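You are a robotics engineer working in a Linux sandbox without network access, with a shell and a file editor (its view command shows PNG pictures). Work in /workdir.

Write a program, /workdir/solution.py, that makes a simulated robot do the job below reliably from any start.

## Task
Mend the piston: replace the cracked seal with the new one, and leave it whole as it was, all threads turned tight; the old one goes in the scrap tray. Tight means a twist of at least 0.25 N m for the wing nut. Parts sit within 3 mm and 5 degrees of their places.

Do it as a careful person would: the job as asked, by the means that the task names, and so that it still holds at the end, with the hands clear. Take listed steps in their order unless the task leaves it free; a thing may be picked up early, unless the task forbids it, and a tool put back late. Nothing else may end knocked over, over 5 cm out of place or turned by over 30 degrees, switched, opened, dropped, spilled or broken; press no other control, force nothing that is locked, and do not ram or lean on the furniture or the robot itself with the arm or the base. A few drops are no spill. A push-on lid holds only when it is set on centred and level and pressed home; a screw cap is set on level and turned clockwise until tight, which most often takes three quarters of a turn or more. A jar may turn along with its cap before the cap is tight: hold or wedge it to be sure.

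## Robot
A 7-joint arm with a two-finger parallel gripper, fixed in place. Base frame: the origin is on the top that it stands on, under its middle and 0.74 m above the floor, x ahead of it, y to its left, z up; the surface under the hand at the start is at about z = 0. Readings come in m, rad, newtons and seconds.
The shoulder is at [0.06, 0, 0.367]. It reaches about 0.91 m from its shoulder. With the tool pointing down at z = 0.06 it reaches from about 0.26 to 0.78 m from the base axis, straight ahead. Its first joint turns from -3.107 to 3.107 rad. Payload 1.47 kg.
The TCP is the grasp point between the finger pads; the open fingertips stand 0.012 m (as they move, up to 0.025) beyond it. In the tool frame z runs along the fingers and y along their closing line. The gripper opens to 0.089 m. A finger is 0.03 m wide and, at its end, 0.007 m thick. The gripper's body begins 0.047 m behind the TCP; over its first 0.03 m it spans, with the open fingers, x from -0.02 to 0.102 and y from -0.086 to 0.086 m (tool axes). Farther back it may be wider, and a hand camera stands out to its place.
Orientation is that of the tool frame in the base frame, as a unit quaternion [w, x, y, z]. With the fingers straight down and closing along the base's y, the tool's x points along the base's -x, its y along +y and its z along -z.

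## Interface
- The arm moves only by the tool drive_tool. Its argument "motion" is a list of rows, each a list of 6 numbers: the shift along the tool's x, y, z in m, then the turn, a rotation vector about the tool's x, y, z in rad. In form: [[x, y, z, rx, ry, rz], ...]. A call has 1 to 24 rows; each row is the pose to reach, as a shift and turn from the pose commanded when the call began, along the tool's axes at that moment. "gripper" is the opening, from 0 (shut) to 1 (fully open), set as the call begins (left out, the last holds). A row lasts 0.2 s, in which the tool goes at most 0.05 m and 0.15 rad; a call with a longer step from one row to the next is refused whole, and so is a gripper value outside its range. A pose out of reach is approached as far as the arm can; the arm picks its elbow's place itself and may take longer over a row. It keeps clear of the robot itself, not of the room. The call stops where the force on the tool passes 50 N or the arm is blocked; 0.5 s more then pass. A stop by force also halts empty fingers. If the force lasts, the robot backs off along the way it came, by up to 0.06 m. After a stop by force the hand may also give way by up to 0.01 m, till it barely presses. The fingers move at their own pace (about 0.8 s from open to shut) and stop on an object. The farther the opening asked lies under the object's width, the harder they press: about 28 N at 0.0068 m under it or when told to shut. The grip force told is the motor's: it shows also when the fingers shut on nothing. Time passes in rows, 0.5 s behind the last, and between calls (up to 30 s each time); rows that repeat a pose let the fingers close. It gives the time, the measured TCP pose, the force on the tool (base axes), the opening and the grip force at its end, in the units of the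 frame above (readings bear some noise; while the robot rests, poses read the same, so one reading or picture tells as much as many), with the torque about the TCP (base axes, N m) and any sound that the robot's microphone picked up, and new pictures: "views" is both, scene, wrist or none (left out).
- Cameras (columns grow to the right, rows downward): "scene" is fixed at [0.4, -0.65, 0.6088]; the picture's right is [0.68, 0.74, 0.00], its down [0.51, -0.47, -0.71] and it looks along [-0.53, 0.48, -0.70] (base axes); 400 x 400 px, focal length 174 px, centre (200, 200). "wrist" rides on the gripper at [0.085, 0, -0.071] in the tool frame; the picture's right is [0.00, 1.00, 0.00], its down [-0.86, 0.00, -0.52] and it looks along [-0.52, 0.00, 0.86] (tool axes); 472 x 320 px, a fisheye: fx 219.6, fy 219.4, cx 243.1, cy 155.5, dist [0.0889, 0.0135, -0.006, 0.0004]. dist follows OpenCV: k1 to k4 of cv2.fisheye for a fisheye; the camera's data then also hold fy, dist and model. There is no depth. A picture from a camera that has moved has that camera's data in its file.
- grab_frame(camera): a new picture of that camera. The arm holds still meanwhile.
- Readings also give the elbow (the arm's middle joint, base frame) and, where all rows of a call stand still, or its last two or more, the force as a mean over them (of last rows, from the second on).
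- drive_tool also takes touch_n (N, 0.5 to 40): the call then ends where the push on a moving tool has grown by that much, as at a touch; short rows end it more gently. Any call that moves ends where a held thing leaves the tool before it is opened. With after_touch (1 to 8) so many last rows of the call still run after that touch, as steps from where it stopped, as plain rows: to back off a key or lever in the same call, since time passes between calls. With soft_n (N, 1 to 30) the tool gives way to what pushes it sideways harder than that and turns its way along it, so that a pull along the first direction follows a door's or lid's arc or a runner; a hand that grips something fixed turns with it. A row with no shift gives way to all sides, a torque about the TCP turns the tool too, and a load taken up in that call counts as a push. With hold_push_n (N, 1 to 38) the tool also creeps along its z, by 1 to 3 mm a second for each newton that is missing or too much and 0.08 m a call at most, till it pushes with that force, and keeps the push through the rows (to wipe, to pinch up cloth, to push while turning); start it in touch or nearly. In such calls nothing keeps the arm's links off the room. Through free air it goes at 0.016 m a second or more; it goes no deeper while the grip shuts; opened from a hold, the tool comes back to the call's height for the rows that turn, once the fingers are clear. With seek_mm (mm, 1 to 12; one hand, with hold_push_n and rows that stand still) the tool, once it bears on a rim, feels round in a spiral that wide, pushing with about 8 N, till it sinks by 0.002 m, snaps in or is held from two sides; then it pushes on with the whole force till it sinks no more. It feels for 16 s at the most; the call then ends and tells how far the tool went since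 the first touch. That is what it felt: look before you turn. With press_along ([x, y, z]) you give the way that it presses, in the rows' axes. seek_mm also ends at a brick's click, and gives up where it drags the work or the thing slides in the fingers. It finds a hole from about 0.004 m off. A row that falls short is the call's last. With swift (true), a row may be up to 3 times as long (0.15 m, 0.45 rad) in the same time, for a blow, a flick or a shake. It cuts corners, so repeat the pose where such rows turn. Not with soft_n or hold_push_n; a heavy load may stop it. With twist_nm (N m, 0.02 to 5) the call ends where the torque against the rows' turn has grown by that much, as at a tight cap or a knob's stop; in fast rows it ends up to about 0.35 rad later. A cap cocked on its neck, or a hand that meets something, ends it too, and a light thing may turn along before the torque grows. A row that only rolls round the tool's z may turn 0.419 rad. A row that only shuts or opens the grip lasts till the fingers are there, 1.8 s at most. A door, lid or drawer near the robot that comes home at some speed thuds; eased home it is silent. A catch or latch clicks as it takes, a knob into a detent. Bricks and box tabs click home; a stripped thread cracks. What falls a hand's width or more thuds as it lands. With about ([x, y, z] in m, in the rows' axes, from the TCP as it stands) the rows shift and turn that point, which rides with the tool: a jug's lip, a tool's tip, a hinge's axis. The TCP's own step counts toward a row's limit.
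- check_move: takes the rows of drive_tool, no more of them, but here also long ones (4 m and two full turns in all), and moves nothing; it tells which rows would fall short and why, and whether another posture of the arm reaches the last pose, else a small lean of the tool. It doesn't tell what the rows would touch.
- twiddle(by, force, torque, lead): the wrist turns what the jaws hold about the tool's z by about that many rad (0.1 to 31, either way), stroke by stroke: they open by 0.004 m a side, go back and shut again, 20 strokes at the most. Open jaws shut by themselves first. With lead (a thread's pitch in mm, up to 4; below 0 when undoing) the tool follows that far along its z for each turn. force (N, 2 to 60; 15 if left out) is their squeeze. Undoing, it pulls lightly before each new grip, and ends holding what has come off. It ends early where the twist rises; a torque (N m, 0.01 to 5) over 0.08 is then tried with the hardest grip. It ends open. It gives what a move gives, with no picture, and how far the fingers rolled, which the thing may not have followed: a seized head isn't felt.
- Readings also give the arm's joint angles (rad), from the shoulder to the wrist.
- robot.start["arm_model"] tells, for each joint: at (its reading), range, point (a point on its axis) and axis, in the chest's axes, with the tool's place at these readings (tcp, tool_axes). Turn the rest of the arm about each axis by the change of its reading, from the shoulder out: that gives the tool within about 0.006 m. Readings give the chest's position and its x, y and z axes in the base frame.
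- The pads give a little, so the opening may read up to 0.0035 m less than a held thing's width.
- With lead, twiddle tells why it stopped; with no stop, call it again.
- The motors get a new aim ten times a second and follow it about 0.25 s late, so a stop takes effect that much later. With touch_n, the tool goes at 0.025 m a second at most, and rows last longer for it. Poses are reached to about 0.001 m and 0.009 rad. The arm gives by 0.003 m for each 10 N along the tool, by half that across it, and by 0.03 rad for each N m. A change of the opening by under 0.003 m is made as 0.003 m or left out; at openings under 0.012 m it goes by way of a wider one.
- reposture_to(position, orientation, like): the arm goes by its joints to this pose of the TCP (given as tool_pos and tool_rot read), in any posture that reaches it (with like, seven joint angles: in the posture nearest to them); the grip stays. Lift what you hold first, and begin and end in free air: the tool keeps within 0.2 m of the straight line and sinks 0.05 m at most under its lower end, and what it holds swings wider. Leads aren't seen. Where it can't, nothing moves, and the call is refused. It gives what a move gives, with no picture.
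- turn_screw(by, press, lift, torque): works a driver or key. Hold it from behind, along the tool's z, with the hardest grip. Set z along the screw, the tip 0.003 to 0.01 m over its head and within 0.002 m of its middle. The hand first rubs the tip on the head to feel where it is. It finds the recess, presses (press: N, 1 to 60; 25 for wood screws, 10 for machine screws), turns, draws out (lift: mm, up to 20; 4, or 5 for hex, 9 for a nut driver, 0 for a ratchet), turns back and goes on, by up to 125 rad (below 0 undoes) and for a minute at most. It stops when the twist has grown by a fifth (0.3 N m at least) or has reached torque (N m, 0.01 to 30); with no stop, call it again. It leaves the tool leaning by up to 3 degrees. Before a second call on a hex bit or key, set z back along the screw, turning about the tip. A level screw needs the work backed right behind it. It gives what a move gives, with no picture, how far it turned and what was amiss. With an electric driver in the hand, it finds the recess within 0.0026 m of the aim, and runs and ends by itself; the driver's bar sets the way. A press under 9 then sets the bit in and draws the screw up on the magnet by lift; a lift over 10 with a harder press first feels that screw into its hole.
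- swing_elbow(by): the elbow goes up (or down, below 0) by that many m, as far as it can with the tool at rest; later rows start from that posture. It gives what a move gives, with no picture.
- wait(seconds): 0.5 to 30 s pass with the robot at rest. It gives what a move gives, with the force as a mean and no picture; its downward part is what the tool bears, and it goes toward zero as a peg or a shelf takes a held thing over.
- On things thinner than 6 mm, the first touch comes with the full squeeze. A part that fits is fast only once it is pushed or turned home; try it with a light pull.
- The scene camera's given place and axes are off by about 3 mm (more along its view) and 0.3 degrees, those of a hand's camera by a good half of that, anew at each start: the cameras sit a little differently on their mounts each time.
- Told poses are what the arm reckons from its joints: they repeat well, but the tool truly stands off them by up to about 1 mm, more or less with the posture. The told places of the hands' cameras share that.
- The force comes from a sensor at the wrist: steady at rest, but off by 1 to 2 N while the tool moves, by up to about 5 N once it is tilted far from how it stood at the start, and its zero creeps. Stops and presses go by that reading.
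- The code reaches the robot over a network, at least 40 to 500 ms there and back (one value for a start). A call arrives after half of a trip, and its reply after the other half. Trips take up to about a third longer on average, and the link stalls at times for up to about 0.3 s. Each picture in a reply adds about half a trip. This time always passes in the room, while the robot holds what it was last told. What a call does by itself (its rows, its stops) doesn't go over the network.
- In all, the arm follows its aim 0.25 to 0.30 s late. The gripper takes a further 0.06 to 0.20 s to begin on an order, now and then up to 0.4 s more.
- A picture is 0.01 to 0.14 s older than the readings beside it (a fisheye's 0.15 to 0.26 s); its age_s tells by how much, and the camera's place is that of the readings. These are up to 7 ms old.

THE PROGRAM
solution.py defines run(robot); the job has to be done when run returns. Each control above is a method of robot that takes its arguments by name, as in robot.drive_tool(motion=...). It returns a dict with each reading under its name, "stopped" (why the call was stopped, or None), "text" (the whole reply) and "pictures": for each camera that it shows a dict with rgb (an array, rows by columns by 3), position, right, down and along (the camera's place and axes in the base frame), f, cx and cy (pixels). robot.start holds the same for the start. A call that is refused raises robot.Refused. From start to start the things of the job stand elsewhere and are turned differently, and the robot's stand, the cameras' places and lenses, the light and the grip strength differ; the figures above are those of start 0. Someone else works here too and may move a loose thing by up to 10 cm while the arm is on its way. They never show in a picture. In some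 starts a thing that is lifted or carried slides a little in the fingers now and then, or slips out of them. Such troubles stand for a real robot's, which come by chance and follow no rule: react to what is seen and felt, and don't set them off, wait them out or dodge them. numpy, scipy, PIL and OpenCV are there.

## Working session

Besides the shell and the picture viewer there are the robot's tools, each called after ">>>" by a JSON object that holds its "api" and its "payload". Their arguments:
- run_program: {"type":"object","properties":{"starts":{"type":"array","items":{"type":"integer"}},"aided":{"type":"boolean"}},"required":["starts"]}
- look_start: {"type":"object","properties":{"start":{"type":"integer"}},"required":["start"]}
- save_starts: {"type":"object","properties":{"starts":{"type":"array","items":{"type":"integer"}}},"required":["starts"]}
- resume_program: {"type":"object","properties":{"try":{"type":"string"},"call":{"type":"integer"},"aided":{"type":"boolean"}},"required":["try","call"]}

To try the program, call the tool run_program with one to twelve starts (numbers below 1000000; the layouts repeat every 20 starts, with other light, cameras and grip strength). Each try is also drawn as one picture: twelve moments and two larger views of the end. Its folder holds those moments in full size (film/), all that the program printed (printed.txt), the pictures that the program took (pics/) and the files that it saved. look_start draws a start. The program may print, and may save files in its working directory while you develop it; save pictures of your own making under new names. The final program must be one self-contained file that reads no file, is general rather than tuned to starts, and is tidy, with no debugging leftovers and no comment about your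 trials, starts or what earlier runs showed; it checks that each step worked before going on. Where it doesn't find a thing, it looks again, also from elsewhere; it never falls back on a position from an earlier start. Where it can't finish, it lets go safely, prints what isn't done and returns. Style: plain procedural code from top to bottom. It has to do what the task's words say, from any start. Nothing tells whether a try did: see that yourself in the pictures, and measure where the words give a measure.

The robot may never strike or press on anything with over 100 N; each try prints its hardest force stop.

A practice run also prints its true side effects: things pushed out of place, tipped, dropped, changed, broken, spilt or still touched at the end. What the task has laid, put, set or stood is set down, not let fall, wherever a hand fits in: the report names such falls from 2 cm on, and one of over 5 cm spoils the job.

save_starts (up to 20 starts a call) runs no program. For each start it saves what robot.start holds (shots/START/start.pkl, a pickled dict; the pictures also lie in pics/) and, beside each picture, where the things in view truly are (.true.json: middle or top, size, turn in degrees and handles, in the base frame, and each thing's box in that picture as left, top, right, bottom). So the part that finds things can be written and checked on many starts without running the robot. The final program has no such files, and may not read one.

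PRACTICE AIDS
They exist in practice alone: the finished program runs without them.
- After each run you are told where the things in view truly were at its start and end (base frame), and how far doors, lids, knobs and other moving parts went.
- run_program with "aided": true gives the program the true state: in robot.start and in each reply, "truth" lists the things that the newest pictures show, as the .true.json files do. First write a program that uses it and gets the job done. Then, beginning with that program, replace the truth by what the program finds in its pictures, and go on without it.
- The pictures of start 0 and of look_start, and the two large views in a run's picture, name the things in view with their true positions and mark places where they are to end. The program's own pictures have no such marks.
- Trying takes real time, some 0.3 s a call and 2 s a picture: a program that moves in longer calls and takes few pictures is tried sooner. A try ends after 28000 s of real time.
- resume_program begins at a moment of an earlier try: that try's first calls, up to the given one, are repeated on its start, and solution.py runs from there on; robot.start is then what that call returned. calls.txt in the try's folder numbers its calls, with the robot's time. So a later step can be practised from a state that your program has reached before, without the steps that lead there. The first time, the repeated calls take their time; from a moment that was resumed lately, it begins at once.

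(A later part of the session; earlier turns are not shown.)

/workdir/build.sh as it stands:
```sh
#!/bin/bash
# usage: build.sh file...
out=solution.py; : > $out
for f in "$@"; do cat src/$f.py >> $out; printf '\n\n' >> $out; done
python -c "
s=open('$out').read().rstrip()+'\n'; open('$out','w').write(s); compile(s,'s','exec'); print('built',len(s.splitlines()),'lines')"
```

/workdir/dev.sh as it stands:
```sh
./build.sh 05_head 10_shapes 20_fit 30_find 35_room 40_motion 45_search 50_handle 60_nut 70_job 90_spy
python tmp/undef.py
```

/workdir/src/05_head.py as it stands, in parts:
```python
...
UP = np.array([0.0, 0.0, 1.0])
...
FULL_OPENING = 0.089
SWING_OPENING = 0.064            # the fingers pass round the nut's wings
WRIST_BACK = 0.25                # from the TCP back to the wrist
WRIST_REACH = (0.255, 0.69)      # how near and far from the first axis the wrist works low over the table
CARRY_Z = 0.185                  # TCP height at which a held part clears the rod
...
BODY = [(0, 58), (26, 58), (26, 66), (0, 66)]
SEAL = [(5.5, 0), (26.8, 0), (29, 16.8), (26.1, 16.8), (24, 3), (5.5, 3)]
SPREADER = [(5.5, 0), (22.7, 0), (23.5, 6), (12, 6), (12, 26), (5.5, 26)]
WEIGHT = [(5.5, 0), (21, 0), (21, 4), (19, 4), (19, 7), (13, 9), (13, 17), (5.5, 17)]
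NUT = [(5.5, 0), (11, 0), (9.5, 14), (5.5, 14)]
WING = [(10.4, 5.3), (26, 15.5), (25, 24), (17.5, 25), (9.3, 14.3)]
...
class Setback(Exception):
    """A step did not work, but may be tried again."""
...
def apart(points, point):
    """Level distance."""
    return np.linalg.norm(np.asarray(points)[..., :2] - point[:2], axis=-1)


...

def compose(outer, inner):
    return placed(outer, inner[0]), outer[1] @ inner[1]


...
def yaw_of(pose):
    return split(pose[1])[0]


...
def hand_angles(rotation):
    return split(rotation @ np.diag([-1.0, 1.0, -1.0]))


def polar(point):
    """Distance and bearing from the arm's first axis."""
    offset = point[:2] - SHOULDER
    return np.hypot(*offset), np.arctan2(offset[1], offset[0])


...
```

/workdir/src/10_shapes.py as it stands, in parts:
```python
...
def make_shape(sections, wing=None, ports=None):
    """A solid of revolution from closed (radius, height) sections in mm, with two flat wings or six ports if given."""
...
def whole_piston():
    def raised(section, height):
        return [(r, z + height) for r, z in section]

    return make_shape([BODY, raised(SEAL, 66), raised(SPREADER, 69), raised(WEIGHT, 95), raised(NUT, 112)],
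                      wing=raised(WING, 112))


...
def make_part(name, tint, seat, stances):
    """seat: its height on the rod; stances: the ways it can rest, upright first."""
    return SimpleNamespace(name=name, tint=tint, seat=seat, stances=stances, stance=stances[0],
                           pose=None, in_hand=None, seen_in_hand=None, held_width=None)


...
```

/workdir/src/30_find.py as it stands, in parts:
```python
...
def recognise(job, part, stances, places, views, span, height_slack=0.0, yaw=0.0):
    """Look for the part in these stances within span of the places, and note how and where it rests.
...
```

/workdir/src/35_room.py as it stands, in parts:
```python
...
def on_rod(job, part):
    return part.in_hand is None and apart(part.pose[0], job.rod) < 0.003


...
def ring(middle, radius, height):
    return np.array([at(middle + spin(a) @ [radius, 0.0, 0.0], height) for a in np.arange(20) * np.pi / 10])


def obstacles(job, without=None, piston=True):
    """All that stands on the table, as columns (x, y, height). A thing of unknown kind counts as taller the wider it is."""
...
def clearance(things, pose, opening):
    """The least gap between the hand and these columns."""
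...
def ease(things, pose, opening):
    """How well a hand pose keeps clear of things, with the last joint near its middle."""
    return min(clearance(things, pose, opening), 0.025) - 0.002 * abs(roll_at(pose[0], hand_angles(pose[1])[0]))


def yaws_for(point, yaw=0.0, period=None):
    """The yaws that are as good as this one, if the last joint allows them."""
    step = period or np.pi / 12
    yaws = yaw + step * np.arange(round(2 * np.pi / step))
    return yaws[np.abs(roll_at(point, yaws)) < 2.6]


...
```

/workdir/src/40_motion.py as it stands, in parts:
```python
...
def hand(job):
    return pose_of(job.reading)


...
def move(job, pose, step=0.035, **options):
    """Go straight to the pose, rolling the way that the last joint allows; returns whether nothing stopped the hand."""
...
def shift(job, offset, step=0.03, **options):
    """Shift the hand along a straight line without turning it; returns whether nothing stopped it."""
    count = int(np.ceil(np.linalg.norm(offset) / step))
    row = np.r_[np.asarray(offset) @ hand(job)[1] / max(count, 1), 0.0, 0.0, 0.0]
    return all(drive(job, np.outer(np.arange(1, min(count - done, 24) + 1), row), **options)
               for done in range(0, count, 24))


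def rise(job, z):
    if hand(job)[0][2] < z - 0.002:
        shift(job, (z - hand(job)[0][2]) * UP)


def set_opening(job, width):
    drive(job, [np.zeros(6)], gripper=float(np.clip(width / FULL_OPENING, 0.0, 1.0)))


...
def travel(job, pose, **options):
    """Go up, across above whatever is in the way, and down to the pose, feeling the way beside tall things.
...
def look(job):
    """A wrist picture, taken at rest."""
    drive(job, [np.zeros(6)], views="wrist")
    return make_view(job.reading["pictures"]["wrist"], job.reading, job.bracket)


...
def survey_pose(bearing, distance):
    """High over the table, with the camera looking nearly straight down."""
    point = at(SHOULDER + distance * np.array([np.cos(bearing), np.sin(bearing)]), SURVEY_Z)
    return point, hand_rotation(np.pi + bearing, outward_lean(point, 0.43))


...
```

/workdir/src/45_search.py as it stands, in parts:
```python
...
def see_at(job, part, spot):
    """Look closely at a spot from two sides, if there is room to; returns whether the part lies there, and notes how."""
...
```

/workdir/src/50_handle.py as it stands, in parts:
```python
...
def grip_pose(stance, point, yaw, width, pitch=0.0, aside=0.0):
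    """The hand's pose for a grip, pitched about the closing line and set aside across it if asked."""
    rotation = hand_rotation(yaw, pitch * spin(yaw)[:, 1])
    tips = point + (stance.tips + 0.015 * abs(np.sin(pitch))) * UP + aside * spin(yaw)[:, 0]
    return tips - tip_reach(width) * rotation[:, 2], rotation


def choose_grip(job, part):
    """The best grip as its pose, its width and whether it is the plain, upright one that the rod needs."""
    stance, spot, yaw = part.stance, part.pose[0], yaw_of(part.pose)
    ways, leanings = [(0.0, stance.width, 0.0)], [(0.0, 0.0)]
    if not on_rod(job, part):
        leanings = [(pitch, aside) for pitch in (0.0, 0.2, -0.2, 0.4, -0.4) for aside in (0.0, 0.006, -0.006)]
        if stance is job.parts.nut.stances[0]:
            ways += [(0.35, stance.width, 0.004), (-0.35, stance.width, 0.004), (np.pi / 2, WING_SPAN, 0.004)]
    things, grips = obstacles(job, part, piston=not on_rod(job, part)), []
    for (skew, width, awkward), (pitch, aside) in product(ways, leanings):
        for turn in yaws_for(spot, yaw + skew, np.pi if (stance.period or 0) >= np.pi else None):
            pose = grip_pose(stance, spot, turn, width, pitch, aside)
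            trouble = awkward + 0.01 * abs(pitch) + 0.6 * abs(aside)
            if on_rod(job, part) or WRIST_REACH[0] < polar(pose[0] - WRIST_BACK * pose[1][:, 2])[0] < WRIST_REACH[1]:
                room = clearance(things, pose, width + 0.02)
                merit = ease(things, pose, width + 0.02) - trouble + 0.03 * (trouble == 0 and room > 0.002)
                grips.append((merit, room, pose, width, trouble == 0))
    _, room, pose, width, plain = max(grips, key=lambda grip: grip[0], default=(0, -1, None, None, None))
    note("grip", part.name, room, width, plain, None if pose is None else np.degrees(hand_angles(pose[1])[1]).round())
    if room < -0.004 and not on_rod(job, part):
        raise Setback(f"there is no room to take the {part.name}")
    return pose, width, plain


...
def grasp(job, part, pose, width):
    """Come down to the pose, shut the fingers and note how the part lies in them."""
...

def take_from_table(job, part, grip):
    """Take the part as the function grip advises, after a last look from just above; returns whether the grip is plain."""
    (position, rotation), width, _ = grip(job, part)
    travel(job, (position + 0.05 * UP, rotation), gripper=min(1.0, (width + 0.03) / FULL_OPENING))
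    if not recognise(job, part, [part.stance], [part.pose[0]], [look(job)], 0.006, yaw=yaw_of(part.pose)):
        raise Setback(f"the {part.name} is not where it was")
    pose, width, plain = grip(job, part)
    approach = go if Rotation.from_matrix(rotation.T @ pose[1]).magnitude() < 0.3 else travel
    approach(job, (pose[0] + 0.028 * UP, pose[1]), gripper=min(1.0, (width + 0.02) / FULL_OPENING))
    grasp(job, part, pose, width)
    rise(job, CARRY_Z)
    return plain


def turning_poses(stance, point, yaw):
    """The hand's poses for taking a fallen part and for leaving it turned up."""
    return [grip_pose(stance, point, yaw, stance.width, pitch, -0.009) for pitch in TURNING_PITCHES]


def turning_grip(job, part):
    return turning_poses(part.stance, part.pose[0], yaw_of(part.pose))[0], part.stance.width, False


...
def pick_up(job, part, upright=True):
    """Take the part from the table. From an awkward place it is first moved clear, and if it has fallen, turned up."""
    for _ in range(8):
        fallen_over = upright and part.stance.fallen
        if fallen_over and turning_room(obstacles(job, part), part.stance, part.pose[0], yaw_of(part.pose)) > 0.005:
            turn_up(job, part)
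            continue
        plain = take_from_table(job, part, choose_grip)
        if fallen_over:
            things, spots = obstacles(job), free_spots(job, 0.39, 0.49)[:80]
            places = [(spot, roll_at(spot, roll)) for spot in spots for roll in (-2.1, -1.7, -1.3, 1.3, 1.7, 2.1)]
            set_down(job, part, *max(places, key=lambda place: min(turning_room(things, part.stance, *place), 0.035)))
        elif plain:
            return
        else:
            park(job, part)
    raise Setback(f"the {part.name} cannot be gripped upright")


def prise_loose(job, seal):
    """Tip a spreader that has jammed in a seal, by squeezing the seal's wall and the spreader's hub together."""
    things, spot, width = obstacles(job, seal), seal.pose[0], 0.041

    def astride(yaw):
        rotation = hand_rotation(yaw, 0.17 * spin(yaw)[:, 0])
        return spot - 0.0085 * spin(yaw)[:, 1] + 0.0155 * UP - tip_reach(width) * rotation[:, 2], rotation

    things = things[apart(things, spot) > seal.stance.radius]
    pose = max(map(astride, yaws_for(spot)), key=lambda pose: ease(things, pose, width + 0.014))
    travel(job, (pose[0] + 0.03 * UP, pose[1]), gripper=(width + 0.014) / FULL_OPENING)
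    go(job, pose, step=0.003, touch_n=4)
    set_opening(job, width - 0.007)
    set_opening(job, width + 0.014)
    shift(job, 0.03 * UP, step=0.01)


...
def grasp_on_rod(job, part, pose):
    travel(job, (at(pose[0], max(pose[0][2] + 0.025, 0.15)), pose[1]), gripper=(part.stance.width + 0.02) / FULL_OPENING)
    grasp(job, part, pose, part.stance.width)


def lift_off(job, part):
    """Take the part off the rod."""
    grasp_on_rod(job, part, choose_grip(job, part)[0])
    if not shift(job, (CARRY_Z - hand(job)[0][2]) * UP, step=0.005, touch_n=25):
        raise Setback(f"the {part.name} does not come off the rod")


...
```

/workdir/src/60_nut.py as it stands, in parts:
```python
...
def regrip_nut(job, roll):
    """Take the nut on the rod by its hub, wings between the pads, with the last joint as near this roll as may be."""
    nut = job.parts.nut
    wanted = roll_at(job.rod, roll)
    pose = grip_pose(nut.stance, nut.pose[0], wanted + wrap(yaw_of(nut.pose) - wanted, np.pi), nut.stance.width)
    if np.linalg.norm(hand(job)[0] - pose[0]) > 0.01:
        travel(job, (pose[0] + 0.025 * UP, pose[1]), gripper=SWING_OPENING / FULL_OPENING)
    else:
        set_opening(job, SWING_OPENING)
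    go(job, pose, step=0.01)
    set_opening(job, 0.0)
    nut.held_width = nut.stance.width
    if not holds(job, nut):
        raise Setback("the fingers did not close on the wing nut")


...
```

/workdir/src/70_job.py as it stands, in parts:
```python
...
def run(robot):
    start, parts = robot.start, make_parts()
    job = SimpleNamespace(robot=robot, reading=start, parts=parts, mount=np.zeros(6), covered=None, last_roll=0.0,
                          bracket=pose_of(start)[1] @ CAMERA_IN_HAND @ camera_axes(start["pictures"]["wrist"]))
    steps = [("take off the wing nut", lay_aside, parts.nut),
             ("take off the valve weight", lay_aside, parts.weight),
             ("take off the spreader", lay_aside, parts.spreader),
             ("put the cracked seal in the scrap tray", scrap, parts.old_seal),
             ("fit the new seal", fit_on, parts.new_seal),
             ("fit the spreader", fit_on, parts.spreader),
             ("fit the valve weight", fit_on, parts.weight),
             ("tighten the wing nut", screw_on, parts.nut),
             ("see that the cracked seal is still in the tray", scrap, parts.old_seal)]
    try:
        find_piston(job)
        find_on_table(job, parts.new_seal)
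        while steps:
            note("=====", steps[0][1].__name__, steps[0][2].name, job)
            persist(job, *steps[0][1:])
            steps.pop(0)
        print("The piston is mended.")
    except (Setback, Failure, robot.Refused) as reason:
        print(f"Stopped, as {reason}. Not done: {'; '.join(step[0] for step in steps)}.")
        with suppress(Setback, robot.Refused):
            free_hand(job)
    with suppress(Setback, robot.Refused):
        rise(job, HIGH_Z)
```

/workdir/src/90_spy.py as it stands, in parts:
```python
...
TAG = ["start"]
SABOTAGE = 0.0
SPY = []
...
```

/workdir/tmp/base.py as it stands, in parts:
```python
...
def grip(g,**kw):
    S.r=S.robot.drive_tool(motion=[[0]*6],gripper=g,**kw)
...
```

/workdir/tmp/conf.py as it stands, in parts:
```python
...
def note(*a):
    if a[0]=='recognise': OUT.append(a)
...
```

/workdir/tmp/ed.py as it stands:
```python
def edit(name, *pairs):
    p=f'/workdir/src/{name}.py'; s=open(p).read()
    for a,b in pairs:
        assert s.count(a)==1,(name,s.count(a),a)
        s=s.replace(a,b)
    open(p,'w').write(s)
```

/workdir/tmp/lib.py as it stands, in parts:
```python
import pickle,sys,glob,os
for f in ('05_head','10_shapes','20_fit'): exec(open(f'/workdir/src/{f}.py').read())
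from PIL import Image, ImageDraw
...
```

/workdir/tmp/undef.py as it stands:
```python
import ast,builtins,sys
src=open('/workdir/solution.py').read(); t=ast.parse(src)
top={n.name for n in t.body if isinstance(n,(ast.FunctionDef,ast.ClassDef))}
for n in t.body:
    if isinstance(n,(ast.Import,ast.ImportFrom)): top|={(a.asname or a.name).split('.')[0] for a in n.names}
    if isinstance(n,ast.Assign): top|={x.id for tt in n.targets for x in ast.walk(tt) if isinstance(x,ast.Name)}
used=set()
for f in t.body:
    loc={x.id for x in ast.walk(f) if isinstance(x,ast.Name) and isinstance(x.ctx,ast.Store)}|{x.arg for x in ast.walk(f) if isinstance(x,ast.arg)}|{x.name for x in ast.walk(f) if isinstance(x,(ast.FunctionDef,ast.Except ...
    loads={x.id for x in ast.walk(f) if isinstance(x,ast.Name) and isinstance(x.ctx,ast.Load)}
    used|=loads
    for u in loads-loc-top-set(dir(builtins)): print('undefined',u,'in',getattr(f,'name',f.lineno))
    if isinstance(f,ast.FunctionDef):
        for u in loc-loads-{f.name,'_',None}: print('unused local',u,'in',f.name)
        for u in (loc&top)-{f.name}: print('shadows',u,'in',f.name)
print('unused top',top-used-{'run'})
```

View /workdir/start0/pics/000_scene.png

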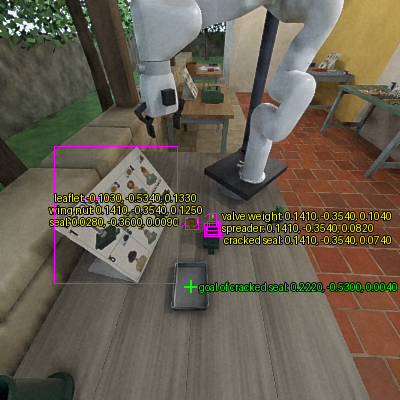

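```bash
cd /workdir && cp -r src tmp/src_v2a && python - <<'EOF'
exec(open('tmp/ed.py').read())
edit('10_shapes', ("pose=None, in_hand=None, seen_in_hand=None, held_width=None)", "pose=None, in_hand=None, seen_in_hand=None, held_width=None, hard_to_get=False)"))
edit('35_room', ('''def yaws_for(''', '''def within_reach(pose):
    return WRIST_REACH[0] < polar(pose[0] - WRIST_BACK * pose[1][:, 2])[0] < WRIST_REACH[1]


def yaws_for('''))
edit('50_handle',
('''    """The best grip as its pose, its width and whether it is the plain, upright one that the rod needs."""''',
 '''    """The best grip: its pose, width and room, and whether it is the plain, upright one that the rod needs."""'''),
('''            if on_rod(job, part) or WRIST_REACH[0] < polar(pose[0] - WRIST_BACK * pose[1][:, 2])[0] < WRIST_REACH[1]:
                room = clearance(things, pose, width + 0.02)
                merit = ease(things, pose, width + 0.02) - trouble + 0.03 * (trouble == 0 and room > 0.002)
                grips.append((merit, room, pose, width, trouble == 0))
    _, room, pose, width, plain = max(grips, key=lambda grip: grip[0], default=(0, -1, None, None, None))
    note("grip", part.name, room, width, plain, None if pose is None else np.degrees(hand_angles(pose[1])[1]).round())
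    if room < -0.004 and not on_rod(job, part):
        raise Setback(f"there is no room to take the {part.name}")
    return pose, width, plain
''', '''            room = clearance(things, pose, width + 0.02)
            merit = ease(things, pose, width + 0.02) - trouble + 0.03 * (trouble == 0 and room > 0.002)
            grips.append(SimpleNamespace(pose=pose, width=width, room=room, plain=trouble == 0, merit=merit))
    best = max(grips, key=lambda grip: (on_rod(job, part) or within_reach(grip.pose), grip.merit))
    note("grip", part.name, best.room, best.width, best.plain, np.degrees(hand_angles(best.pose[1])[1]).round() / 1000)
    return best
'''),
('''def take_from_table(job, part, grip):
    """Take the part as the function grip advises, after a last look from just above; returns whether the grip is plain."""
    (position, rotation), width, _ = grip(job, part)
    travel(job, (position + 0.05 * UP, rotation), gripper=min(1.0, (width + 0.03) / FULL_OPENING))
    if not recognise(job, part, [part.stance], [part.pose[0]], [look(job)], 0.006, yaw=yaw_of(part.pose)):
        raise Setback(f"the {part.name} is not where it was")
    pose, width, plain = grip(job, part)
    approach = go if Rotation.from_matrix(rotation.T @ pose[1]).magnitude() < 0.3 else travel
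    approach(job, (pose[0] + 0.028 * UP, pose[1]), gripper=min(1.0, (width + 0.02) / FULL_OPENING))
    grasp(job, part, pose, width)
    rise(job, CARRY_Z)
    return plain
''', '''def take_from_table(job, part, plan):
    """Take the part with the grip that plan gives, after a last look from just above; returns whether it is plain."""
    first = plan(job, part)
    travel(job, raised(first.pose, 0.05), gripper=jaws(first.width + 0.03))
    if not recognise(job, part, [part.stance], [part.pose[0]], [look(job)], 0.006, yaw=yaw_of(part.pose)):
        raise Setback(f"the {part.name} is not where it was")
    grip, part.hard_to_get = plan(job, part), True
    approach = go if Rotation.from_matrix(first.pose[1].T @ grip.pose[1]).magnitude() < 0.3 else travel
    approach(job, raised(grip.pose, 0.028), gripper=jaws(grip.width + 0.02))
    grasp(job, part, grip.pose, grip.width)
    part.hard_to_get = False
    rise(job, CARRY_Z)
    return grip.plain


def drag_clear(job, part):
    """Pinch a part that is hard to get at in whichever way there is room, and slide it to a freer spot nearby."""
    things, spot, opening = obstacles(job, part), part.pose[0], 2 * part.stance.radius + 0.012
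    poses = [grip_pose(part.stance, spot, yaw, 0.0, pitch) for yaw in yaws_for(spot) for pitch in (0, 0.25, -0.25, 0.5, -0.5)]
    pose = max(poses, key=lambda pose: (within_reach(pose), ease(things, pose, opening)))

    def room_along(offset):
        return sum(min(clearance(things, (pose[0] + t * offset, pose[1]), opening), 0.02)
                   + min(apart(things, spot + t * offset).min(), 0.08) for t in (0.25, 0.5, 0.75, 1.0))

    offset, part.hard_to_get = max(ring(np.zeros(3), 0.05, 0.002), key=room_along), False
    note("drag", part.name, clearance(things, pose, opening), offset)
    travel(job, raised(pose, 0.035), gripper=jaws(opening))
    if not move(job, pose, step=0.005, touch_n=5):
        shift(job, 0.005 * UP)
    set_opening(job, 0.0)
    shift(job, offset, step=0.005, touch_n=8)
    set_opening(job, opening)
    spot = spot + hand(job)[0] - pose[0]
    if not see_at(job, part, spot):
        raise Setback(f"the {part.name} has rolled away")
'''),
('''    return turning_poses(part.stance, part.pose[0], yaw_of(part.pose))[0], part.stance.width, False''',
 '''    pose = turning_poses(part.stance, part.pose[0], yaw_of(part.pose))[0]
    return SimpleNamespace(pose=pose, width=part.stance.width, plain=False)'''),
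('''    for _ in range(8):
        fallen_over = upright and part.stance.fallen
''', '''    for _ in range(10):
        fallen_over = upright and part.stance.fallen
        if part.hard_to_get or choose_grip(job, part).room < 0.001:
            drag_clear(job, part)
            continue
'''),
('''travel(job, (pose[0] + 0.03 * UP, pose[1]), gripper=(width + 0.014) / FULL_OPENING)''', '''travel(job, raised(pose, 0.03), gripper=jaws(width + 0.014))'''),
('''gripper=(part.stance.width + 0.02) / FULL_OPENING)''', '''gripper=jaws(part.stance.width + 0.02))'''),
('''choose_grip(job, part)[0])''', '''choose_grip(job, part).pose)'''),
)
edit('60_nut', ('''travel(job, (pose[0] + 0.025 * UP, pose[1]), gripper=SWING_OPENING / FULL_OPENING)''', '''travel(job, raised(pose, 0.025), gripper=jaws(SWING_OPENING))'''))
edit('40_motion', ('''gripper=float(np.clip(width / FULL_OPENING, 0.0, 1.0)))''', '''gripper=jaws(width))'''),
('''def set_opening(''', '''def jaws(width):
    """The gripper's setting for an opening."""
    return float(np.clip(width / FULL_OPENING, 0.0, 1.0))


def set_opening('''))
edit('05_head', ('''def compose(''', '''def raised(pose, height):
    return pose[0] + height * UP, pose[1]


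def compose('''))
edit('10_shapes', ('''    def raised(section, height):''', '''    def lifted(section, height):'''),
('''    return make_shape([BODY, raised(SEAL, 66), raised(SPREADER, 69), raised(WEIGHT, 95), raised(NUT, 112)],
                      wing=raised(WING, 112))''', '''    return make_shape([BODY, lifted(SEAL, 66), lifted(SPREADER, 69), lifted(WEIGHT, 95), lifted(NUT, 112)],
                      wing=lifted(WING, 112))'''))
EOF
./build.sh 05_head 10_shapes 20_fit 30_find 35_room 40_motion 45_search 50_handle 60_nut 70_job 81_try 90_spy && python tmp/undef.py; grep -n "raised" src/*.py | cut -c1-120
```

```text
built 1442 lines
unused local job in turning_grip
unused top set()
src/05_head.py:106:def raised(pose, height):
src/50_handle.py:125:    travel(job, raised(first.pose, 0.05), gripper=jaws(first.width + 0.03))
src/50_handle.py:130:    approach(job, raised(grip.pose, 0.028), gripper=jaws(grip.width + 0.02))
src/50_handle.py:149:    travel(job, raised(pose, 0.035), gripper=jaws(opening))
src/50_handle.py:224:    travel(job, raised(pose, 0.03), gripper=jaws(width + 0.014))
src/60_nut.py:23:        travel(job, raised(pose, 0.025), gripper=jaws(SWING_OPENING))
```

```bash
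cd /workdir && grep -h "^grip seal" runs/01[3478]_*/log.txt | awk '{print $3}' | sort -n | head -20 | tr '\n' ' '; echo; grep -h "^grip" runs/018_*/log.txt | head -30
```

```text
0.0058 0.0058 0.0063 0.0065 0.0078 0.0078 0.0082 0.0084 0.0145 0.0148 0.0157 0.0160 0.0162 0.0163 0.0232 0.0235 0.0252 0.0254 0.0291 0.0291 
grip wing nut 0.1000 0.0212 True [0. 0. 0.]
grip valve weight 0.0890 0.0260 True [0. 0. 0.]
grip spreader 0.0753 0.0240 True [0. 0. 0.]
grip cracked seal 0.0562 0.0576 True [0. 0. 0.]
grip seal 0.0317 0.0576 True [0. 0. 0.]
grip seal 0.0319 0.0576 True [0. 0. 0.]
grip spreader 0.0251 0.0240 True [0. 0. 0.]
grip spreader 0.0289 0.0240 True [0. 0. 0.]
grip spreader 0.0241 0.0240 True [0. 0. 0.]
grip spreader 0.0242 0.0240 True [0. 0. 0.]
grip valve weight 0.0252 0.0260 True [0. 0. 0.]
grip valve weight 0.0253 0.0260 True [0. 0. 0.]
grip wing nut 0.0422 0.0212 True [0. 0. 0.]
grip wing nut 0.0414 0.0212 True [0. 0. 0.]
grip wing nut 0.1000 0.0212 True [0. 0. 0.]
grip valve weight 0.0873 0.0260 True [0. 0. 0.]
grip spreader 0.0706 0.0240 True [0. 0. 0.]
grip cracked seal 0.0568 0.0576 True [0. 0. 0.]
grip seal 0.0428 0.0576 True [0. 0. 0.]
grip seal 0.0430 0.0576 True [0. 0. 0.]
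grip spreader 0.0219 0.0240 True [0. 0. 0.]
grip spreader 0.0209 0.0240 True [0. 0. 0.]
grip valve weight 0.0535 0.0260 True [0. 0. 0.]
grip valve weight 0.0538 0.0260 True [0. 0. 0.]
grip wing nut 0.0162 0.0212 True [0. 0. 0.]
grip wing nut 0.0161 0.0212 True [0. 0. 0.]
grip wing nut 0.1000 0.0212 True [0. 0. 0.]
grip valve weight 0.0950 0.0260 True [0. 0. 0.]
grip spreader 0.0779 0.0240 True [0. 0. 0.]
grip cracked seal 0.0599 0.0576 True [0. 0. 0.]
```

>>> {"api": "resume_program", "payload": {"try": "runs/018_start29", "call": 271, "aided": true}}

```text
start 29: the program ran to its end; ended at 1134 s after 262 calls; force stops 0; side effects: none; picture: runs/023_start29/film.png
truly, at the start (base frame, m): seal middle [0.274, -0.403, 0.009], turned -117.0 degrees; spreader middle [0.106, -0.389, 0.082], turned 135.0 degrees; valve weight middle [0.106, -0.389, 0.104], turned 135.0 degrees; wing nut middle [0.106, -0.389, 0.125], turned 135.0 degrees; cracked seal middle [0.106, -0.389, 0.074], turned 135.0 degrees; scrap tray top [0.338, -0.538, 0.004], turned 151.0 degrees
truly, at the end (base frame, m): valve weight middle [0.106, -0.389, 0.104], turned -151.0 degrees; cracked seal middle [0.335, -0.539, 0.013], turned 106.0 degrees; scrap tray top [0.338, -0.538, 0.004], turned 151.0 degrees; scrap tray middle [0.338, -0.538, 0.016], turned 151.0 degrees; leaflet middle [-0.1, -0.616, 0.133], turned 138.0 degrees
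Setback: the part slipped out of the fingers.
```

```bash
cd /workdir && grep -v "^   #\|^spots\|^check" runs/023_start29/log.txt | cut -c1-200 | head -120
```

```text
===== screw_on nut
spot tray [ 334.1 -538.7    0. ] 0.7601
recognise wing nut 0 [ 133.  -300.8   -0.6] -84.0092 0.2062 0.1512
recognise wing nut 96 [ 124.8 -299.7    4.3] 163.4407 0.2976 0.2233
recognise wing nut 123 [ 127.  -300.9    0.8] 165.6678 0.5452 0.2874
recognise wing nut 180 [ 132.6 -299.9   -1.5] -23.1147 0.1967 0.1650
grip wing nut -0.0013 0.0510 False [ -6. -22.   0.]
drag wing nut 0.0257 [29.4 40.5  2. ]
      truth wing nut [0.121, -0.298, 0.01] 25.0000 97 [ 1.7  5.8 26. ]
      truth wing nut [0.151, -0.257, 0.011] 25.0000 96 [ 1.1  5.  25.6]
      truth wing nut [0.148, -0.259, 0.01] 25.0000 98 [ 3.3  5.9 27.9]
recognise wing nut 0 [ 153.7 -263.2    2.7] 75.5479 0.1793 0.1733
recognise wing nut 96 [ 146.4 -256.1   -1. ] 114.1875 0.4469 0.3492
recognise wing nut 123 [ 146.2 -256.1    1.8] 114.6410 0.2923 0.2350
recognise wing nut 180 [ 152.9 -264.2    0.9] -37.9776 0.2045 0.1938
grip wing nut 0.0145 0.0510 True [0. 0. 0.]
grip wing nut 0.0145 0.0510 True [0. 0. 0.]
recognise wing nut 96 [ 146.  -255.9    0. ] 115.0237 0.3524 0.1246
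grip wing nut 0.0142 0.0510 True [0. 0. 0.]
      truth wing nut [0.147, -0.258, 0.169] 25.0000 98 [ 2.9 -0.4 16.3]
      truth wing nut [0.288, -0.326, 0.168] 154.0000 98 [ 3.9  0.  16.6]
      truth wing nut [0.287, -0.327, 0.045] 155.0000 98 [ 3.  -0.5 16.1]
      truth wing nut [0.287, -0.326, 0.017] 154.0000 98 [ 3.  -0.  16.9]
      truth wing nut [0.287, -0.326, 0.01] 154.0000 98 [ 3.2 -0.2 16.2]
set down wing nut [ 286.  -328.6    0. ]
grip wing nut 0.0737 0.0510 True [0. 0. 0.]
recognise wing nut 96 [ 285.6 -328.7    0. ] -116.8636 0.5137 0.2227
      truth wing nut [0.287, -0.326, 0.167] 154.0000 98 [-8.8 -0.4 20.6]
      truth wing nut [0.287, -0.326, 0.109] 146.0000 1 [-9.1  0.1 20.9]
      truth wing nut [0.287, -0.326, 0.045] 145.0000 0 [-8.5  0.  20.2]
      truth wing nut [0.287, -0.326, 0.02] 145.0000 0 [-8.5 -0.5 21. ]
      truth wing nut [0.288, -0.326, 0.016] 145.0000 0 [-8.7 -0.3 20.7]
      truth wing nut [0.289, -0.327, 0.013] 146.0000 0 [-7.2  1.2 23.2]
recognise wing nut 0 [ 288.4 -327.2    0.5] -34.0391 0.6008 0.4071
recognise wing nut 96 [ 2.769e+02 -3.401e+02 -3.000e-01] 44.5249 0.2312 0.0297
recognise wing nut 123 [ 280.2 -337.1   -1.7] -131.9384 0.2385 0.1225
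recognise wing nut 180 [ 288.  -327.2    1.8] 55.8961 0.2496 0.3101
grip wing nut 0.0803 0.0212 True [0. 0. 0.]
grip wing nut 0.0803 0.0212 True [0. 0. 0.]
recognise wing nut 0 [ 288.6 -327.2    0. ] -33.9933 0.6618 0.2769
grip wing nut 0.0803 0.0212 True [0. 0. 0.]
      truth wing nut [0.3, -0.305, 0.01] 169.0000 98 
SETBACK the part slipped out of the fingers
recognise wing nut 0 [ 106.3 -389.4  110. ] 81.8670 0.1340 0.0031
spot tray [ 334.3 -538.7    0. ] 0.7626
recognise wing nut 0 [ 301.2 -307.7    4.8] -1.7413 0.2333 0.2319
recognise wing nut 96 [ 3.011e+02 -3.026e+02  3.000e-01] 79.5663 0.5633 0.3946
recognise wing nut 123 [ 301.4 -303.1    3.4] 80.8761 0.3767 0.3516
recognise wing nut 180 [ 300.9 -307.8    4.8] 66.5718 0.2213 0.2766
grip wing nut 0.0056 0.0510 True [0. 0. 0.]
grip wing nut 0.0056 0.0510 True [0. 0. 0.]
recognise wing nut 96 [ 300.8 -302.3    0. ] 80.0968 0.4641 0.2124
grip wing nut 0.0103 0.0510 True [0. 0. 0.]
      truth wing nut [0.3, -0.304, 0.169] 169.0000 98 [ 2.  -0.3 16.5]
      truth wing nut [-0.075, -0.387, 0.168] 41.0000 98 [ 2.2  0.2 16.8]
      truth wing nut [-0.075, -0.386, 0.045] 41.0000 98 [ 2.   0.6 15.8]
      truth wing nut [-0.076, -0.386, 0.017] 41.0000 98 [ 3.   0.2 15.9]
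      truth wing nut [-0.076, -0.387, 0.01] 41.0000 98 [ 2.4  0.1 15.8]
set down wing nut [-7.410e+01 -3.892e+02 -1.000e-01]
grip wing nut 0.0192 0.0510 True [0. 0. 0.]
recognise wing nut 96 [ -73.3 -388.4    0. ] -49.3041 0.4886 0.3243
      truth wing nut [-0.074, -0.386, 0.167] 41.0000 98 [-9.3  0.3 20.2]
      truth wing nut [-0.076, -0.386, 0.11] 37.0000 0 [-8.6  0.6 20.1]
      truth wing nut [-0.075, -0.385, 0.044] 37.0000 0 [-8.5  0.3 20.1]
      truth wing nut [-0.075, -0.386, 0.02] 37.0000 0 [-9.2 -0.1 19.8]
      truth wing nut [-0.075, -0.386, 0.017] 37.0000 0 [-9.1 -0.3 19.8]
      truth wing nut [-0.074, -0.386, 0.013] 39.0000 0 [-7.1  0.4 23.4]
recognise wing nut 0 [-7.41e+01 -3.86e+02  2.00e-01] 39.0347 0.7099 0.4286
recognise wing nut 96 [ -67.3 -390.8   -1.2] -30.6098 0.2444 0.2913
recognise wing nut 123 [ -65.4 -392.5    4.5] -40.1027 0.2267 0.1752
recognise wing nut 180 [ -73.9 -385.7    2.7] -50.8302 0.3754 0.3575
grip wing nut 0.0534 0.0212 True [0. 0. 0.]
grip wing nut 0.0534 0.0212 True [0. 0. 0.]
recognise wing nut 0 [ -73.8 -385.8    0. ] 38.7705 0.6166 0.3245
grip wing nut 0.0537 0.0212 True [0. 0. 0.]
      truth wing nut [-0.074, -0.386, 0.17] 39.0000 0 [-0.1  0.5 15.5]
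      truth wing nut [0.106, -0.389, 0.169] -20.0000 0 [-0.1  0.  15.5]
      truth wing nut [0.105, -0.388, 0.163] -20.0000 0 [ 0.  -0.6 15.1]
      truth wing nut [0.106, -0.389, 0.146] -20.0000 0 [ 0.4 -0.5 15.3]
      truth wing nut [0.106, -0.389, 0.14] -20.0000 0 [-0.  -0.  15.6]
      truth wing nut [0.106, -0.389, 0.134] -20.0000 0 [-0.  -0.1 16.2]
probe wing nut [0. 0. 0.] [  0.5  -0.3 122.2] [0.1, 0.1, 1.3]
do up 0.1197 0.0218 [-0.03, 0.05, 0.03] [-1.0, 2.5, 2.4] True
do up 0.1190 0.0218 [0.0, -0.01, 0.01] [-0.2, -0.3, 1.6] True
do up 0.1182 0.0218 [-0.06, 0.0, 0.02] [4.2, 0.3, 0.7] True
do up 0.1175 0.0218 [0.0, 0.1, 0.03] [-2.0, 1.2, 2.0] True
do up 0.1167 0.0211 [-0.01, 0.09, 0.02] [0.8, 0.3, 0.6] True
do up 0.1160 0.0211 [-0.01, 0.12, 0.03] [-1.7, 1.6, 2.1] True
do up 0.1152 0.0218 [-0.04, 0.02, 0.01] [0.6, 0.3, 1.3] True
do up 0.1145 0.0211 [0.03, -0.01, 0.04] [1.5, -2.3, 0.8] True
do up 0.1137 0.0211 [-0.01, -0.07, 0.04] [1.9, 2.3, 1.5] True
do up 0.1130 0.0211 [-0.04, 0.02, 0.02] [0.6, 0.4, 0.8] True
do up 0.1122 0.0211 [0.08, -0.1, 0.05] [3.5, 0.8, 3.2] True
do up 0.1122 0.0211 [0.01, 0.04, -0.11] [0.1, -0.1, 1.1] False
tight [0.0, 0.11, 0.12, 0.12, 0.11, 0.1, 0.09, 0.1, 0.14, 0.16, 0.19, 0.23, 0.21, 0.28, 0.24, 0.32, 0.43, 0.37, 0.42, 0.44, 0.43, 0.48, 0.47, 0.51, 0.61, 0.55]
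recognise wing nut 0 [ 105.8 -389.2  112.2] -39.8649 0.6135 0.2341
spot tray [ 334.2 -538.6    0. ] 0.7378
recognise cracked seal 0 [ 334.3 -539.4    3.9] 0.0000 0.4273 0.4736
recognise cracked seal 98 [ 338.4 -551.7    2.1] 141.0803 0.2259 0.5076
recognise cracked seal 180 [ 332.3 -538.1    3.2] 0.0000 0.3155 0.5296
cpu 27.7260
```

View /workdir/runs/023_start29/film.png

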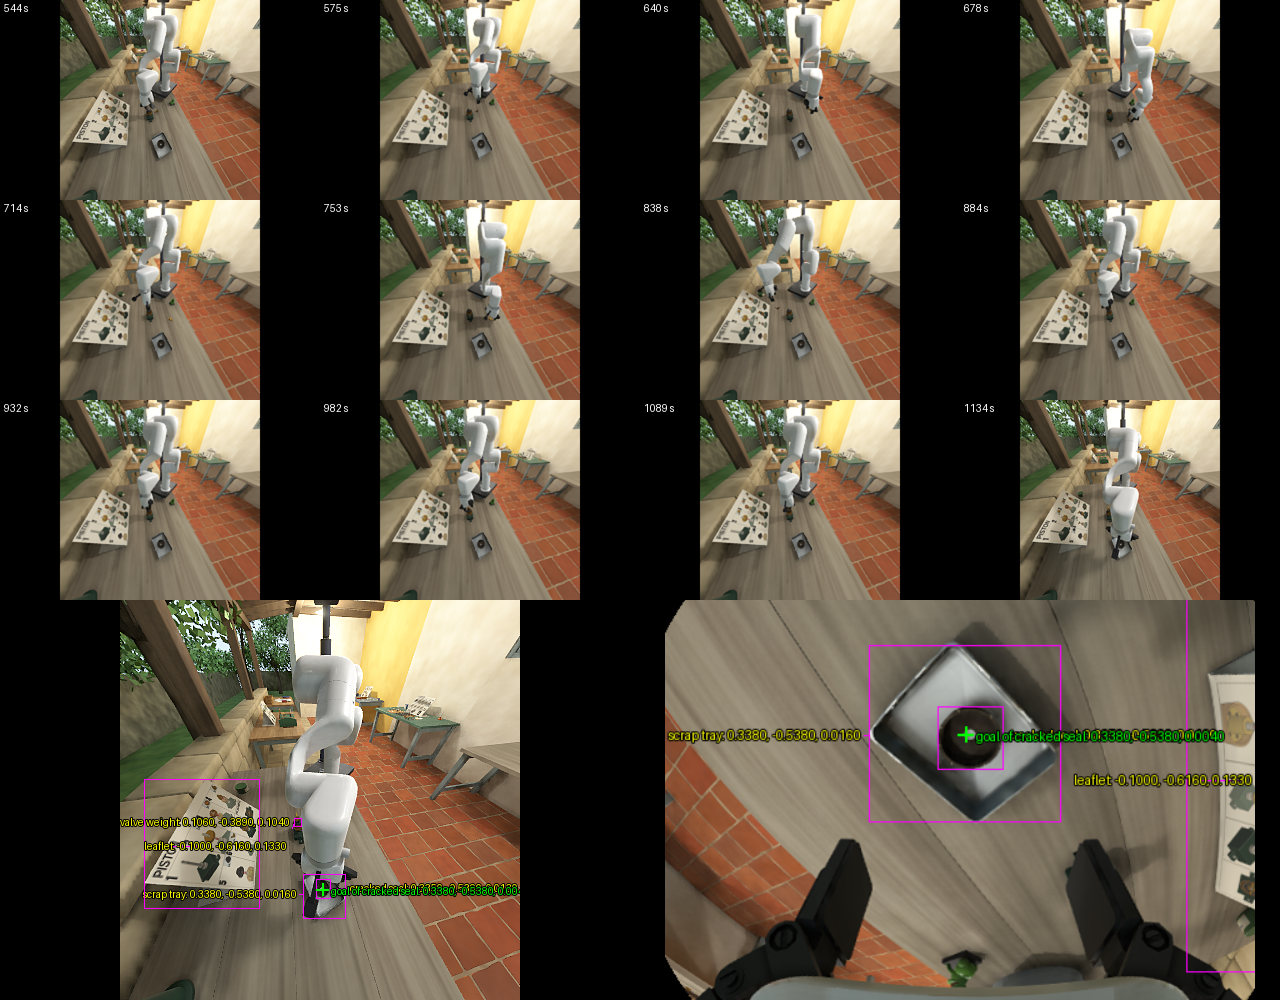

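```bash
cd /workdir && python - <<'EOF'
exec(open('tmp/ed.py').read())
edit('70_job', ('''        print("The piston is mended.")''', '''        travel(job, survey_pose(polar(job.rod)[1], 0.42))
        print("The piston is mended.")'''))
edit('90_spy', ("SABOTAGE = 0.0", "SABOTAGE = 0.4"))
EOF
./dev.sh
```

```text
built 1426 lines
unused local job in turning_grip
unused top set()
```

>>> {"api": "run_program", "payload": {"starts": [36,37,38,39,40,41,42,43], "aided": true}}

```text
start 36: the program ran to its end; ended at 1917 s after 843 calls; force stops 1, the hardest at 50 N; side effects: none; picture: runs/024_start36/film.png
truly, at the start (base frame, m): piston body middle [0.212, -0.424, 0.059], turned 135.0 degrees; seal middle [0.33, -0.394, 0.009], turned -2.0 degrees; spreader middle [0.212, -0.424, 0.082], turned 135.0 degrees; valve weight middle [0.212, -0.424, 0.104], turned 135.0 degrees; wing nut middle [0.212, -0.424, 0.125], turned 135.0 degrees; cracked seal middle [0.212, -0.424, 0.074], turned 135.0 degrees; scrap tray top [0.425, -0.508, 0.004], turned 163.0 degrees; frog middle [0.325, -0.141, 0.038], turned 147.0 degrees
truly, at the end (base frame, m): seal middle [0.211, -0.424, 0.074], turned -47.0 degrees; spreader middle [0.212, -0.425, 0.082], turned 135.0 degrees; valve weight middle [0.212, -0.424, 0.104], turned 74.0 degrees; wing nut middle [0.212, -0.424, 0.125], turned 153.0 degrees; cracked seal middle [0.391, -0.486, 0.013], turned 106.0 degrees; scrap tray top [0.395, -0.489, 0.004], turned -148.0 degrees; leaflet middle [0.048, -0.559, 0.133], turned 152.0 degrees; scrap tray middle [0.395, -0.489, 0.016], turned -148.0 degrees
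Setback: the part slipped out of the fingers.
Setback: the part slipped out of the fingers.
Setback: the scrap tray is not where it was.
Setback: the scrap tray is not to be seen.
Setback: the scrap tray is not to be seen.
Setback: the scrap tray is not to be seen.
Setback: the scrap tray is not to be seen.
Setback: the scrap tray is not to be seen.
Setback: the fingers did not close on the cracked seal.
Setback: the fingers did not close on the valve weight.
Setback: the part slipped out of the fingers.
The piston is mended.

start 37: the program ran to its end; ended at 881 s after 425 calls; force stops 0; side effects: none; picture: runs/024_start37/film.png
truly, at the start (base frame, m): seal middle [0.234, -0.386, 0.009], turned 138.0 degrees; spreader middle [0.212, -0.495, 0.082], turned 135.0 degrees; valve weight middle [0.212, -0.495, 0.104], turned 135.0 degrees; wing nut middle [0.212, -0.495, 0.125], turned 135.0 degrees; cracked seal middle [0.212, -0.495, 0.074], turned 135.0 degrees; scrap tray top [0.42, -0.648, 0.004], turned 116.0 degrees; frog middle [0.325, -0.212, 0.038], turned 147.0 degrees
truly, at the end (base frame, m): seal middle [0.212, -0.494, 0.074], turned -147.0 degrees; spreader middle [0.212, -0.495, 0.082], turned 135.0 degrees; valve weight middle [0.211, -0.495, 0.104], turned 132.0 degrees; wing nut middle [0.212, -0.495, 0.125], turned 152.0 degrees; cracked seal middle [0.414, -0.647, 0.013], turned -155.0 degrees; scrap tray top [0.42, -0.648, 0.004], turned 116.0 degrees; frog middle [0.325, -0.212, 0.038], turned 147.0 degrees; leaflet middle [0.094, -0.719, 0.133], turned 139.0 degrees
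Setback: the part slipped out of the fingers.
The piston is mended.

start 38: the program ran to its end; ended at 1415 s after 637 calls; force stops 0; side effects: pp valve was dropped, not set down; pp spreader was dropped, not set down; pp nut was dropped, not set down; picture: runs/024_start38/film.png
truly, at the start (base frame, m): piston body middle [0.071, -0.424, 0.059], turned 135.0 degrees; seal middle [-0.003, -0.344, 0.009], turned -149.0 degrees; spreader middle [0.071, -0.424, 0.082], turned 135.0 degrees; valve weight middle [0.071, -0.424, 0.104], turned 135.0 degrees; wing nut middle [0.071, -0.424, 0.125], turned 135.0 degrees; cracked seal middle [0.071, -0.424, 0.074], turned 135.0 degrees; scrap tray top [0.207, -0.55, 0.004], turned 139.0 degrees; leaflet middle [-0.178, -0.532, 0.133], turned 146.0 degrees
truly, at the end (base frame, m): seal middle [0.071, -0.424, 0.074], turned -151.0 degrees; spreader middle [0.071, -0.425, 0.082], turned -106.0 degrees; valve weight middle [0.071, -0.425, 0.104], turned 53.0 degrees; wing nut middle [0.071, -0.424, 0.125], turned -42.0 degrees; cracked seal middle [0.204, -0.551, 0.013], turned 94.0 degrees; scrap tray top [0.207, -0.55, 0.004], turned 139.0 degrees; leaflet middle [-0.178, -0.532, 0.133], turned 146.0 degrees; scrap tray middle [0.207, -0.55, 0.016], turned 139.0 degrees
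Setback: the part slipped out of the fingers.
Setback: the part slipped out of the fingers.
Setback: the part slipped out of the fingers.
Setback: the part slipped out of the fingers.
Setback: the valve weight is not where it was.
Setback: the wing nut is not where it was.
Setback: the part slipped out of the fingers.
The piston is mended.

start 39: the program ran to its end; ended at 885 s after 441 calls; force stops 0; side effects: none; picture: runs/024_start39/film.png
truly, at the start (base frame, m): seal middle [0.304, -0.349, 0.009], turned 144.0 degrees; spreader middle [0.141, -0.354, 0.082], turned 135.0 degrees; valve weight middle [0.141, -0.354, 0.104], turned 135.0 degrees; wing nut middle [0.141, -0.354, 0.125], turned 135.0 degrees; cracked seal middle [0.141, -0.354, 0.074], turned 135.0 degrees; scrap tray top [0.237, -0.581, 0.004], turned 126.0 degrees; leaflet middle [-0.015, -0.698, 0.133], turned 134.0 degrees
truly, at the end (base frame, m): seal middle [0.142, -0.353, 0.074], turned 122.0 degrees; spreader middle [0.141, -0.354, 0.082], turned -166.0 degrees; valve weight middle [0.141, -0.353, 0.104], turned 133.0 degrees; wing nut middle [0.141, -0.354, 0.125], turned -39.0 degrees; cracked seal middle [0.234, -0.581, 0.013], turned 64.0 degrees; scrap tray top [0.237, -0.581, 0.004], turned 126.0 degrees; scrap tray middle [0.237, -0.581, 0.016], turned 126.0 degrees; leaflet middle [-0.015, -0.698, 0.133], turned 134.0 degrees
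Setback: the part slipped out of the fingers.
Setback: the part slipped out of the fingers.
The piston is mended.

start 40: the program ran to its end; ended at 1254 s after 606 calls; force stops 0; side effects: pp nut was dropped, not set down; pp spreader was dropped, not set down; picture: runs/024_start40/film.png
truly, at the start (base frame, m): piston body middle [0.141, -0.354, 0.059], turned 135.0 degrees; seal middle [0.028, -0.36, 0.009], turned -116.0 degrees; spreader middle [0.141, -0.354, 0.082], turned 135.0 degrees; valve weight middle [0.141, -0.354, 0.104], turned 135.0 degrees; wing nut middle [0.141, -0.354, 0.125], turned 135.0 degrees; cracked seal middle [0.141, -0.354, 0.074], turned 135.0 degrees; scrap tray top [0.222, -0.53, 0.004], turned 138.0 degrees; leaflet middle [-0.103, -0.534, 0.133], turned 124.0 degrees
truly, at the end (base frame, m): seal middle [0.141, -0.353, 0.074], turned -71.0 degrees; spreader middle [0.142, -0.354, 0.082], turned 134.0 degrees; valve weight middle [0.141, -0.354, 0.104], turned -169.0 degrees; wing nut middle [0.141, -0.354, 0.125], turned -34.0 degrees; cracked seal middle [0.218, -0.53, 0.013], turned 76.0 degrees; scrap tray top [0.222, -0.53, 0.004], turned 138.0 degrees; scrap tray middle [0.222, -0.53, 0.016], turned 138.0 degrees; leaflet middle [-0.103, -0.534, 0.133], turned 124.0 degrees
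Setback: the part slipped out of the fingers.
Setback: the part slipped out of the fingers.
Setback: the part slipped out of the fingers.
Setback: the part slipped out of the fingers.
Setback: the wing nut is not where it was.
Setback: the fingers did not close on the wing nut.
Setback: the part slipped out of the fingers.
The piston is mended.

start 41: the program ran to its end; ended at 2421 s after 1070 calls; force stops 0; side effects: none; picture: runs/024_start41/film.png
truly, at the start (base frame, m): piston body middle [0.283, -0.424, 0.059], turned 135.0 degrees; seal middle [0.269, -0.282, 0.009], turned -99.0 degrees; spreader middle [0.283, -0.424, 0.082], turned 135.0 degrees; valve weight middle [0.283, -0.424, 0.104], turned 135.0 degrees; wing nut middle [0.283, -0.424, 0.125], turned 135.0 degrees; cracked seal middle [0.283, -0.424, 0.074], turned 135.0 degrees; scrap tray top [0.459, -0.391, 0.004], turned 96.0 degrees; frog middle [0.396, -0.142, 0.038], turned 147.0 degrees; scrap tray middle [0.459, -0.391, 0.016], turned 96.0 degrees
truly, at the end (base frame, m): piston body middle [0.283, -0.424, 0.059], turned 135.0 degrees; seal middle [0.283, -0.424, 0.075], turned -145.0 degrees; spreader middle [0.283, -0.424, 0.083], turned 135.0 degrees; wing nut middle [0.181, -0.266, 0.01], turned 97.0 degrees; cracked seal middle [0.457, -0.395, 0.013], turned -159.0 degrees; scrap tray top [0.459, -0.391, 0.004], turned 96.0 degrees; scrap tray middle [0.459, -0.391, 0.016], turned 96.0 degrees; frog middle [0.396, -0.142, 0.038], turned 147.0 degrees
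Setback: the part slipped out of the fingers.
Setback: the fingers did not close on the valve weight.
Setback: the part slipped out of the fingers.
Setback: the part slipped out of the fingers.
Setback: the valve weight has rolled away.
Setback: the valve weight is not to be seen.
Setback: the valve weight is not to be seen.
Setback: the valve weight is not to be seen.
Setback: the valve weight is not to be seen.
Setback: the valve weight is not to be seen.
Setback: the valve weight is not to be seen.
Stopped, as the valve weight could not be handled. Not done: fit the valve weight; tighten the wing nut; see that the cracked seal is still in the tray.

start 42: the program ran to its end; ended at 1328 s after 643 calls; force stops 0; side effects: pp worn was dropped, not set down; picture: runs/024_start42/film.png
truly, at the start (base frame, m): piston body middle [0.141, -0.424, 0.059], turned 135.0 degrees; seal middle [0.271, -0.346, 0.009], turned 146.0 degrees; spreader middle [0.141, -0.424, 0.082], turned 135.0 degrees; valve weight middle [0.141, -0.424, 0.104], turned 135.0 degrees; wing nut middle [0.141, -0.424, 0.125], turned 135.0 degrees; cracked seal middle [0.141, -0.424, 0.074], turned 135.0 degrees; scrap tray top [0.127, -0.572, 0.004], turned 128.0 degrees; frog middle [0.255, -0.141, 0.038], turned 147.0 degrees
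truly, at the end (base frame, m): seal middle [0.141, -0.425, 0.074], turned 133.0 degrees; spreader middle [0.141, -0.425, 0.082], turned 11.0 degrees; valve weight middle [0.141, -0.424, 0.104], turned 131.0 degrees; wing nut middle [0.141, -0.424, 0.125], turned 145.0 degrees; cracked seal middle [0.117, -0.556, 0.013], turned -118.0 degrees; scrap tray top [0.127, -0.572, 0.004], turned 128.0 degrees; scrap tray middle [0.127, -0.572, 0.016], turned 128.0 degrees
Setback: the part slipped out of the fingers.
Setback: the part slipped out of the fingers.
Setback: the part slipped out of the fingers.
Setback: the part slipped out of the fingers.
Setback: the fingers met something on the way to the spreader.
Setback: the part slipped out of the fingers.
The piston is mended.

start 43: the program ran to its end; ended at 1242 s after 573 calls; force stops 0; side effects: none; picture: runs/024_start43/film.png
truly, at the start (base frame, m): seal middle [0.251, 0.235, 0.009], turned -157.0 degrees; spreader middle [0.45, 0.1, 0.082], turned -180.0 degrees; valve weight middle [0.45, 0.1, 0.104], turned -180.0 degrees; wing nut middle [0.45, 0.1, 0.125], turned -180.0 degrees; cracked seal middle [0.45, 0.1, 0.074], turned -180.0 degrees; scrap tray top [0.648, 0.15, 0.004], turned 173.0 degrees; leaflet middle [0.384, -0.147, 0.133], turned -169.0 degrees; scrap tray middle [0.648, 0.15, 0.016], turned 173.0 degrees
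truly, at the end (base frame, m): seal middle [0.449, 0.1, 0.074], turned 144.0 degrees; spreader middle [0.45, 0.1, 0.082], turned 119.0 degrees; valve weight middle [0.45, 0.1, 0.104], turned 100.0 degrees; wing nut middle [0.45, 0.1, 0.125], turned 53.0 degrees; cracked seal middle [0.645, 0.149, 0.013], turned -175.0 degrees; scrap tray top [0.648, 0.15, 0.004], turned 173.0 degrees; leaflet middle [0.384, -0.147, 0.133], turned -169.0 degrees; scrap tray middle [0.648, 0.15, 0.016], turned 173.0 degrees
Setback: the part slipped out of the fingers.
Setback: the part slipped out of the fingers.
Setback: the part slipped out of the fingers.
Setback: the part slipped out of the fingers.
Setback: the part slipped out of the fingers.
Setback: the part slipped out of the fingers.
The piston is mended.
```

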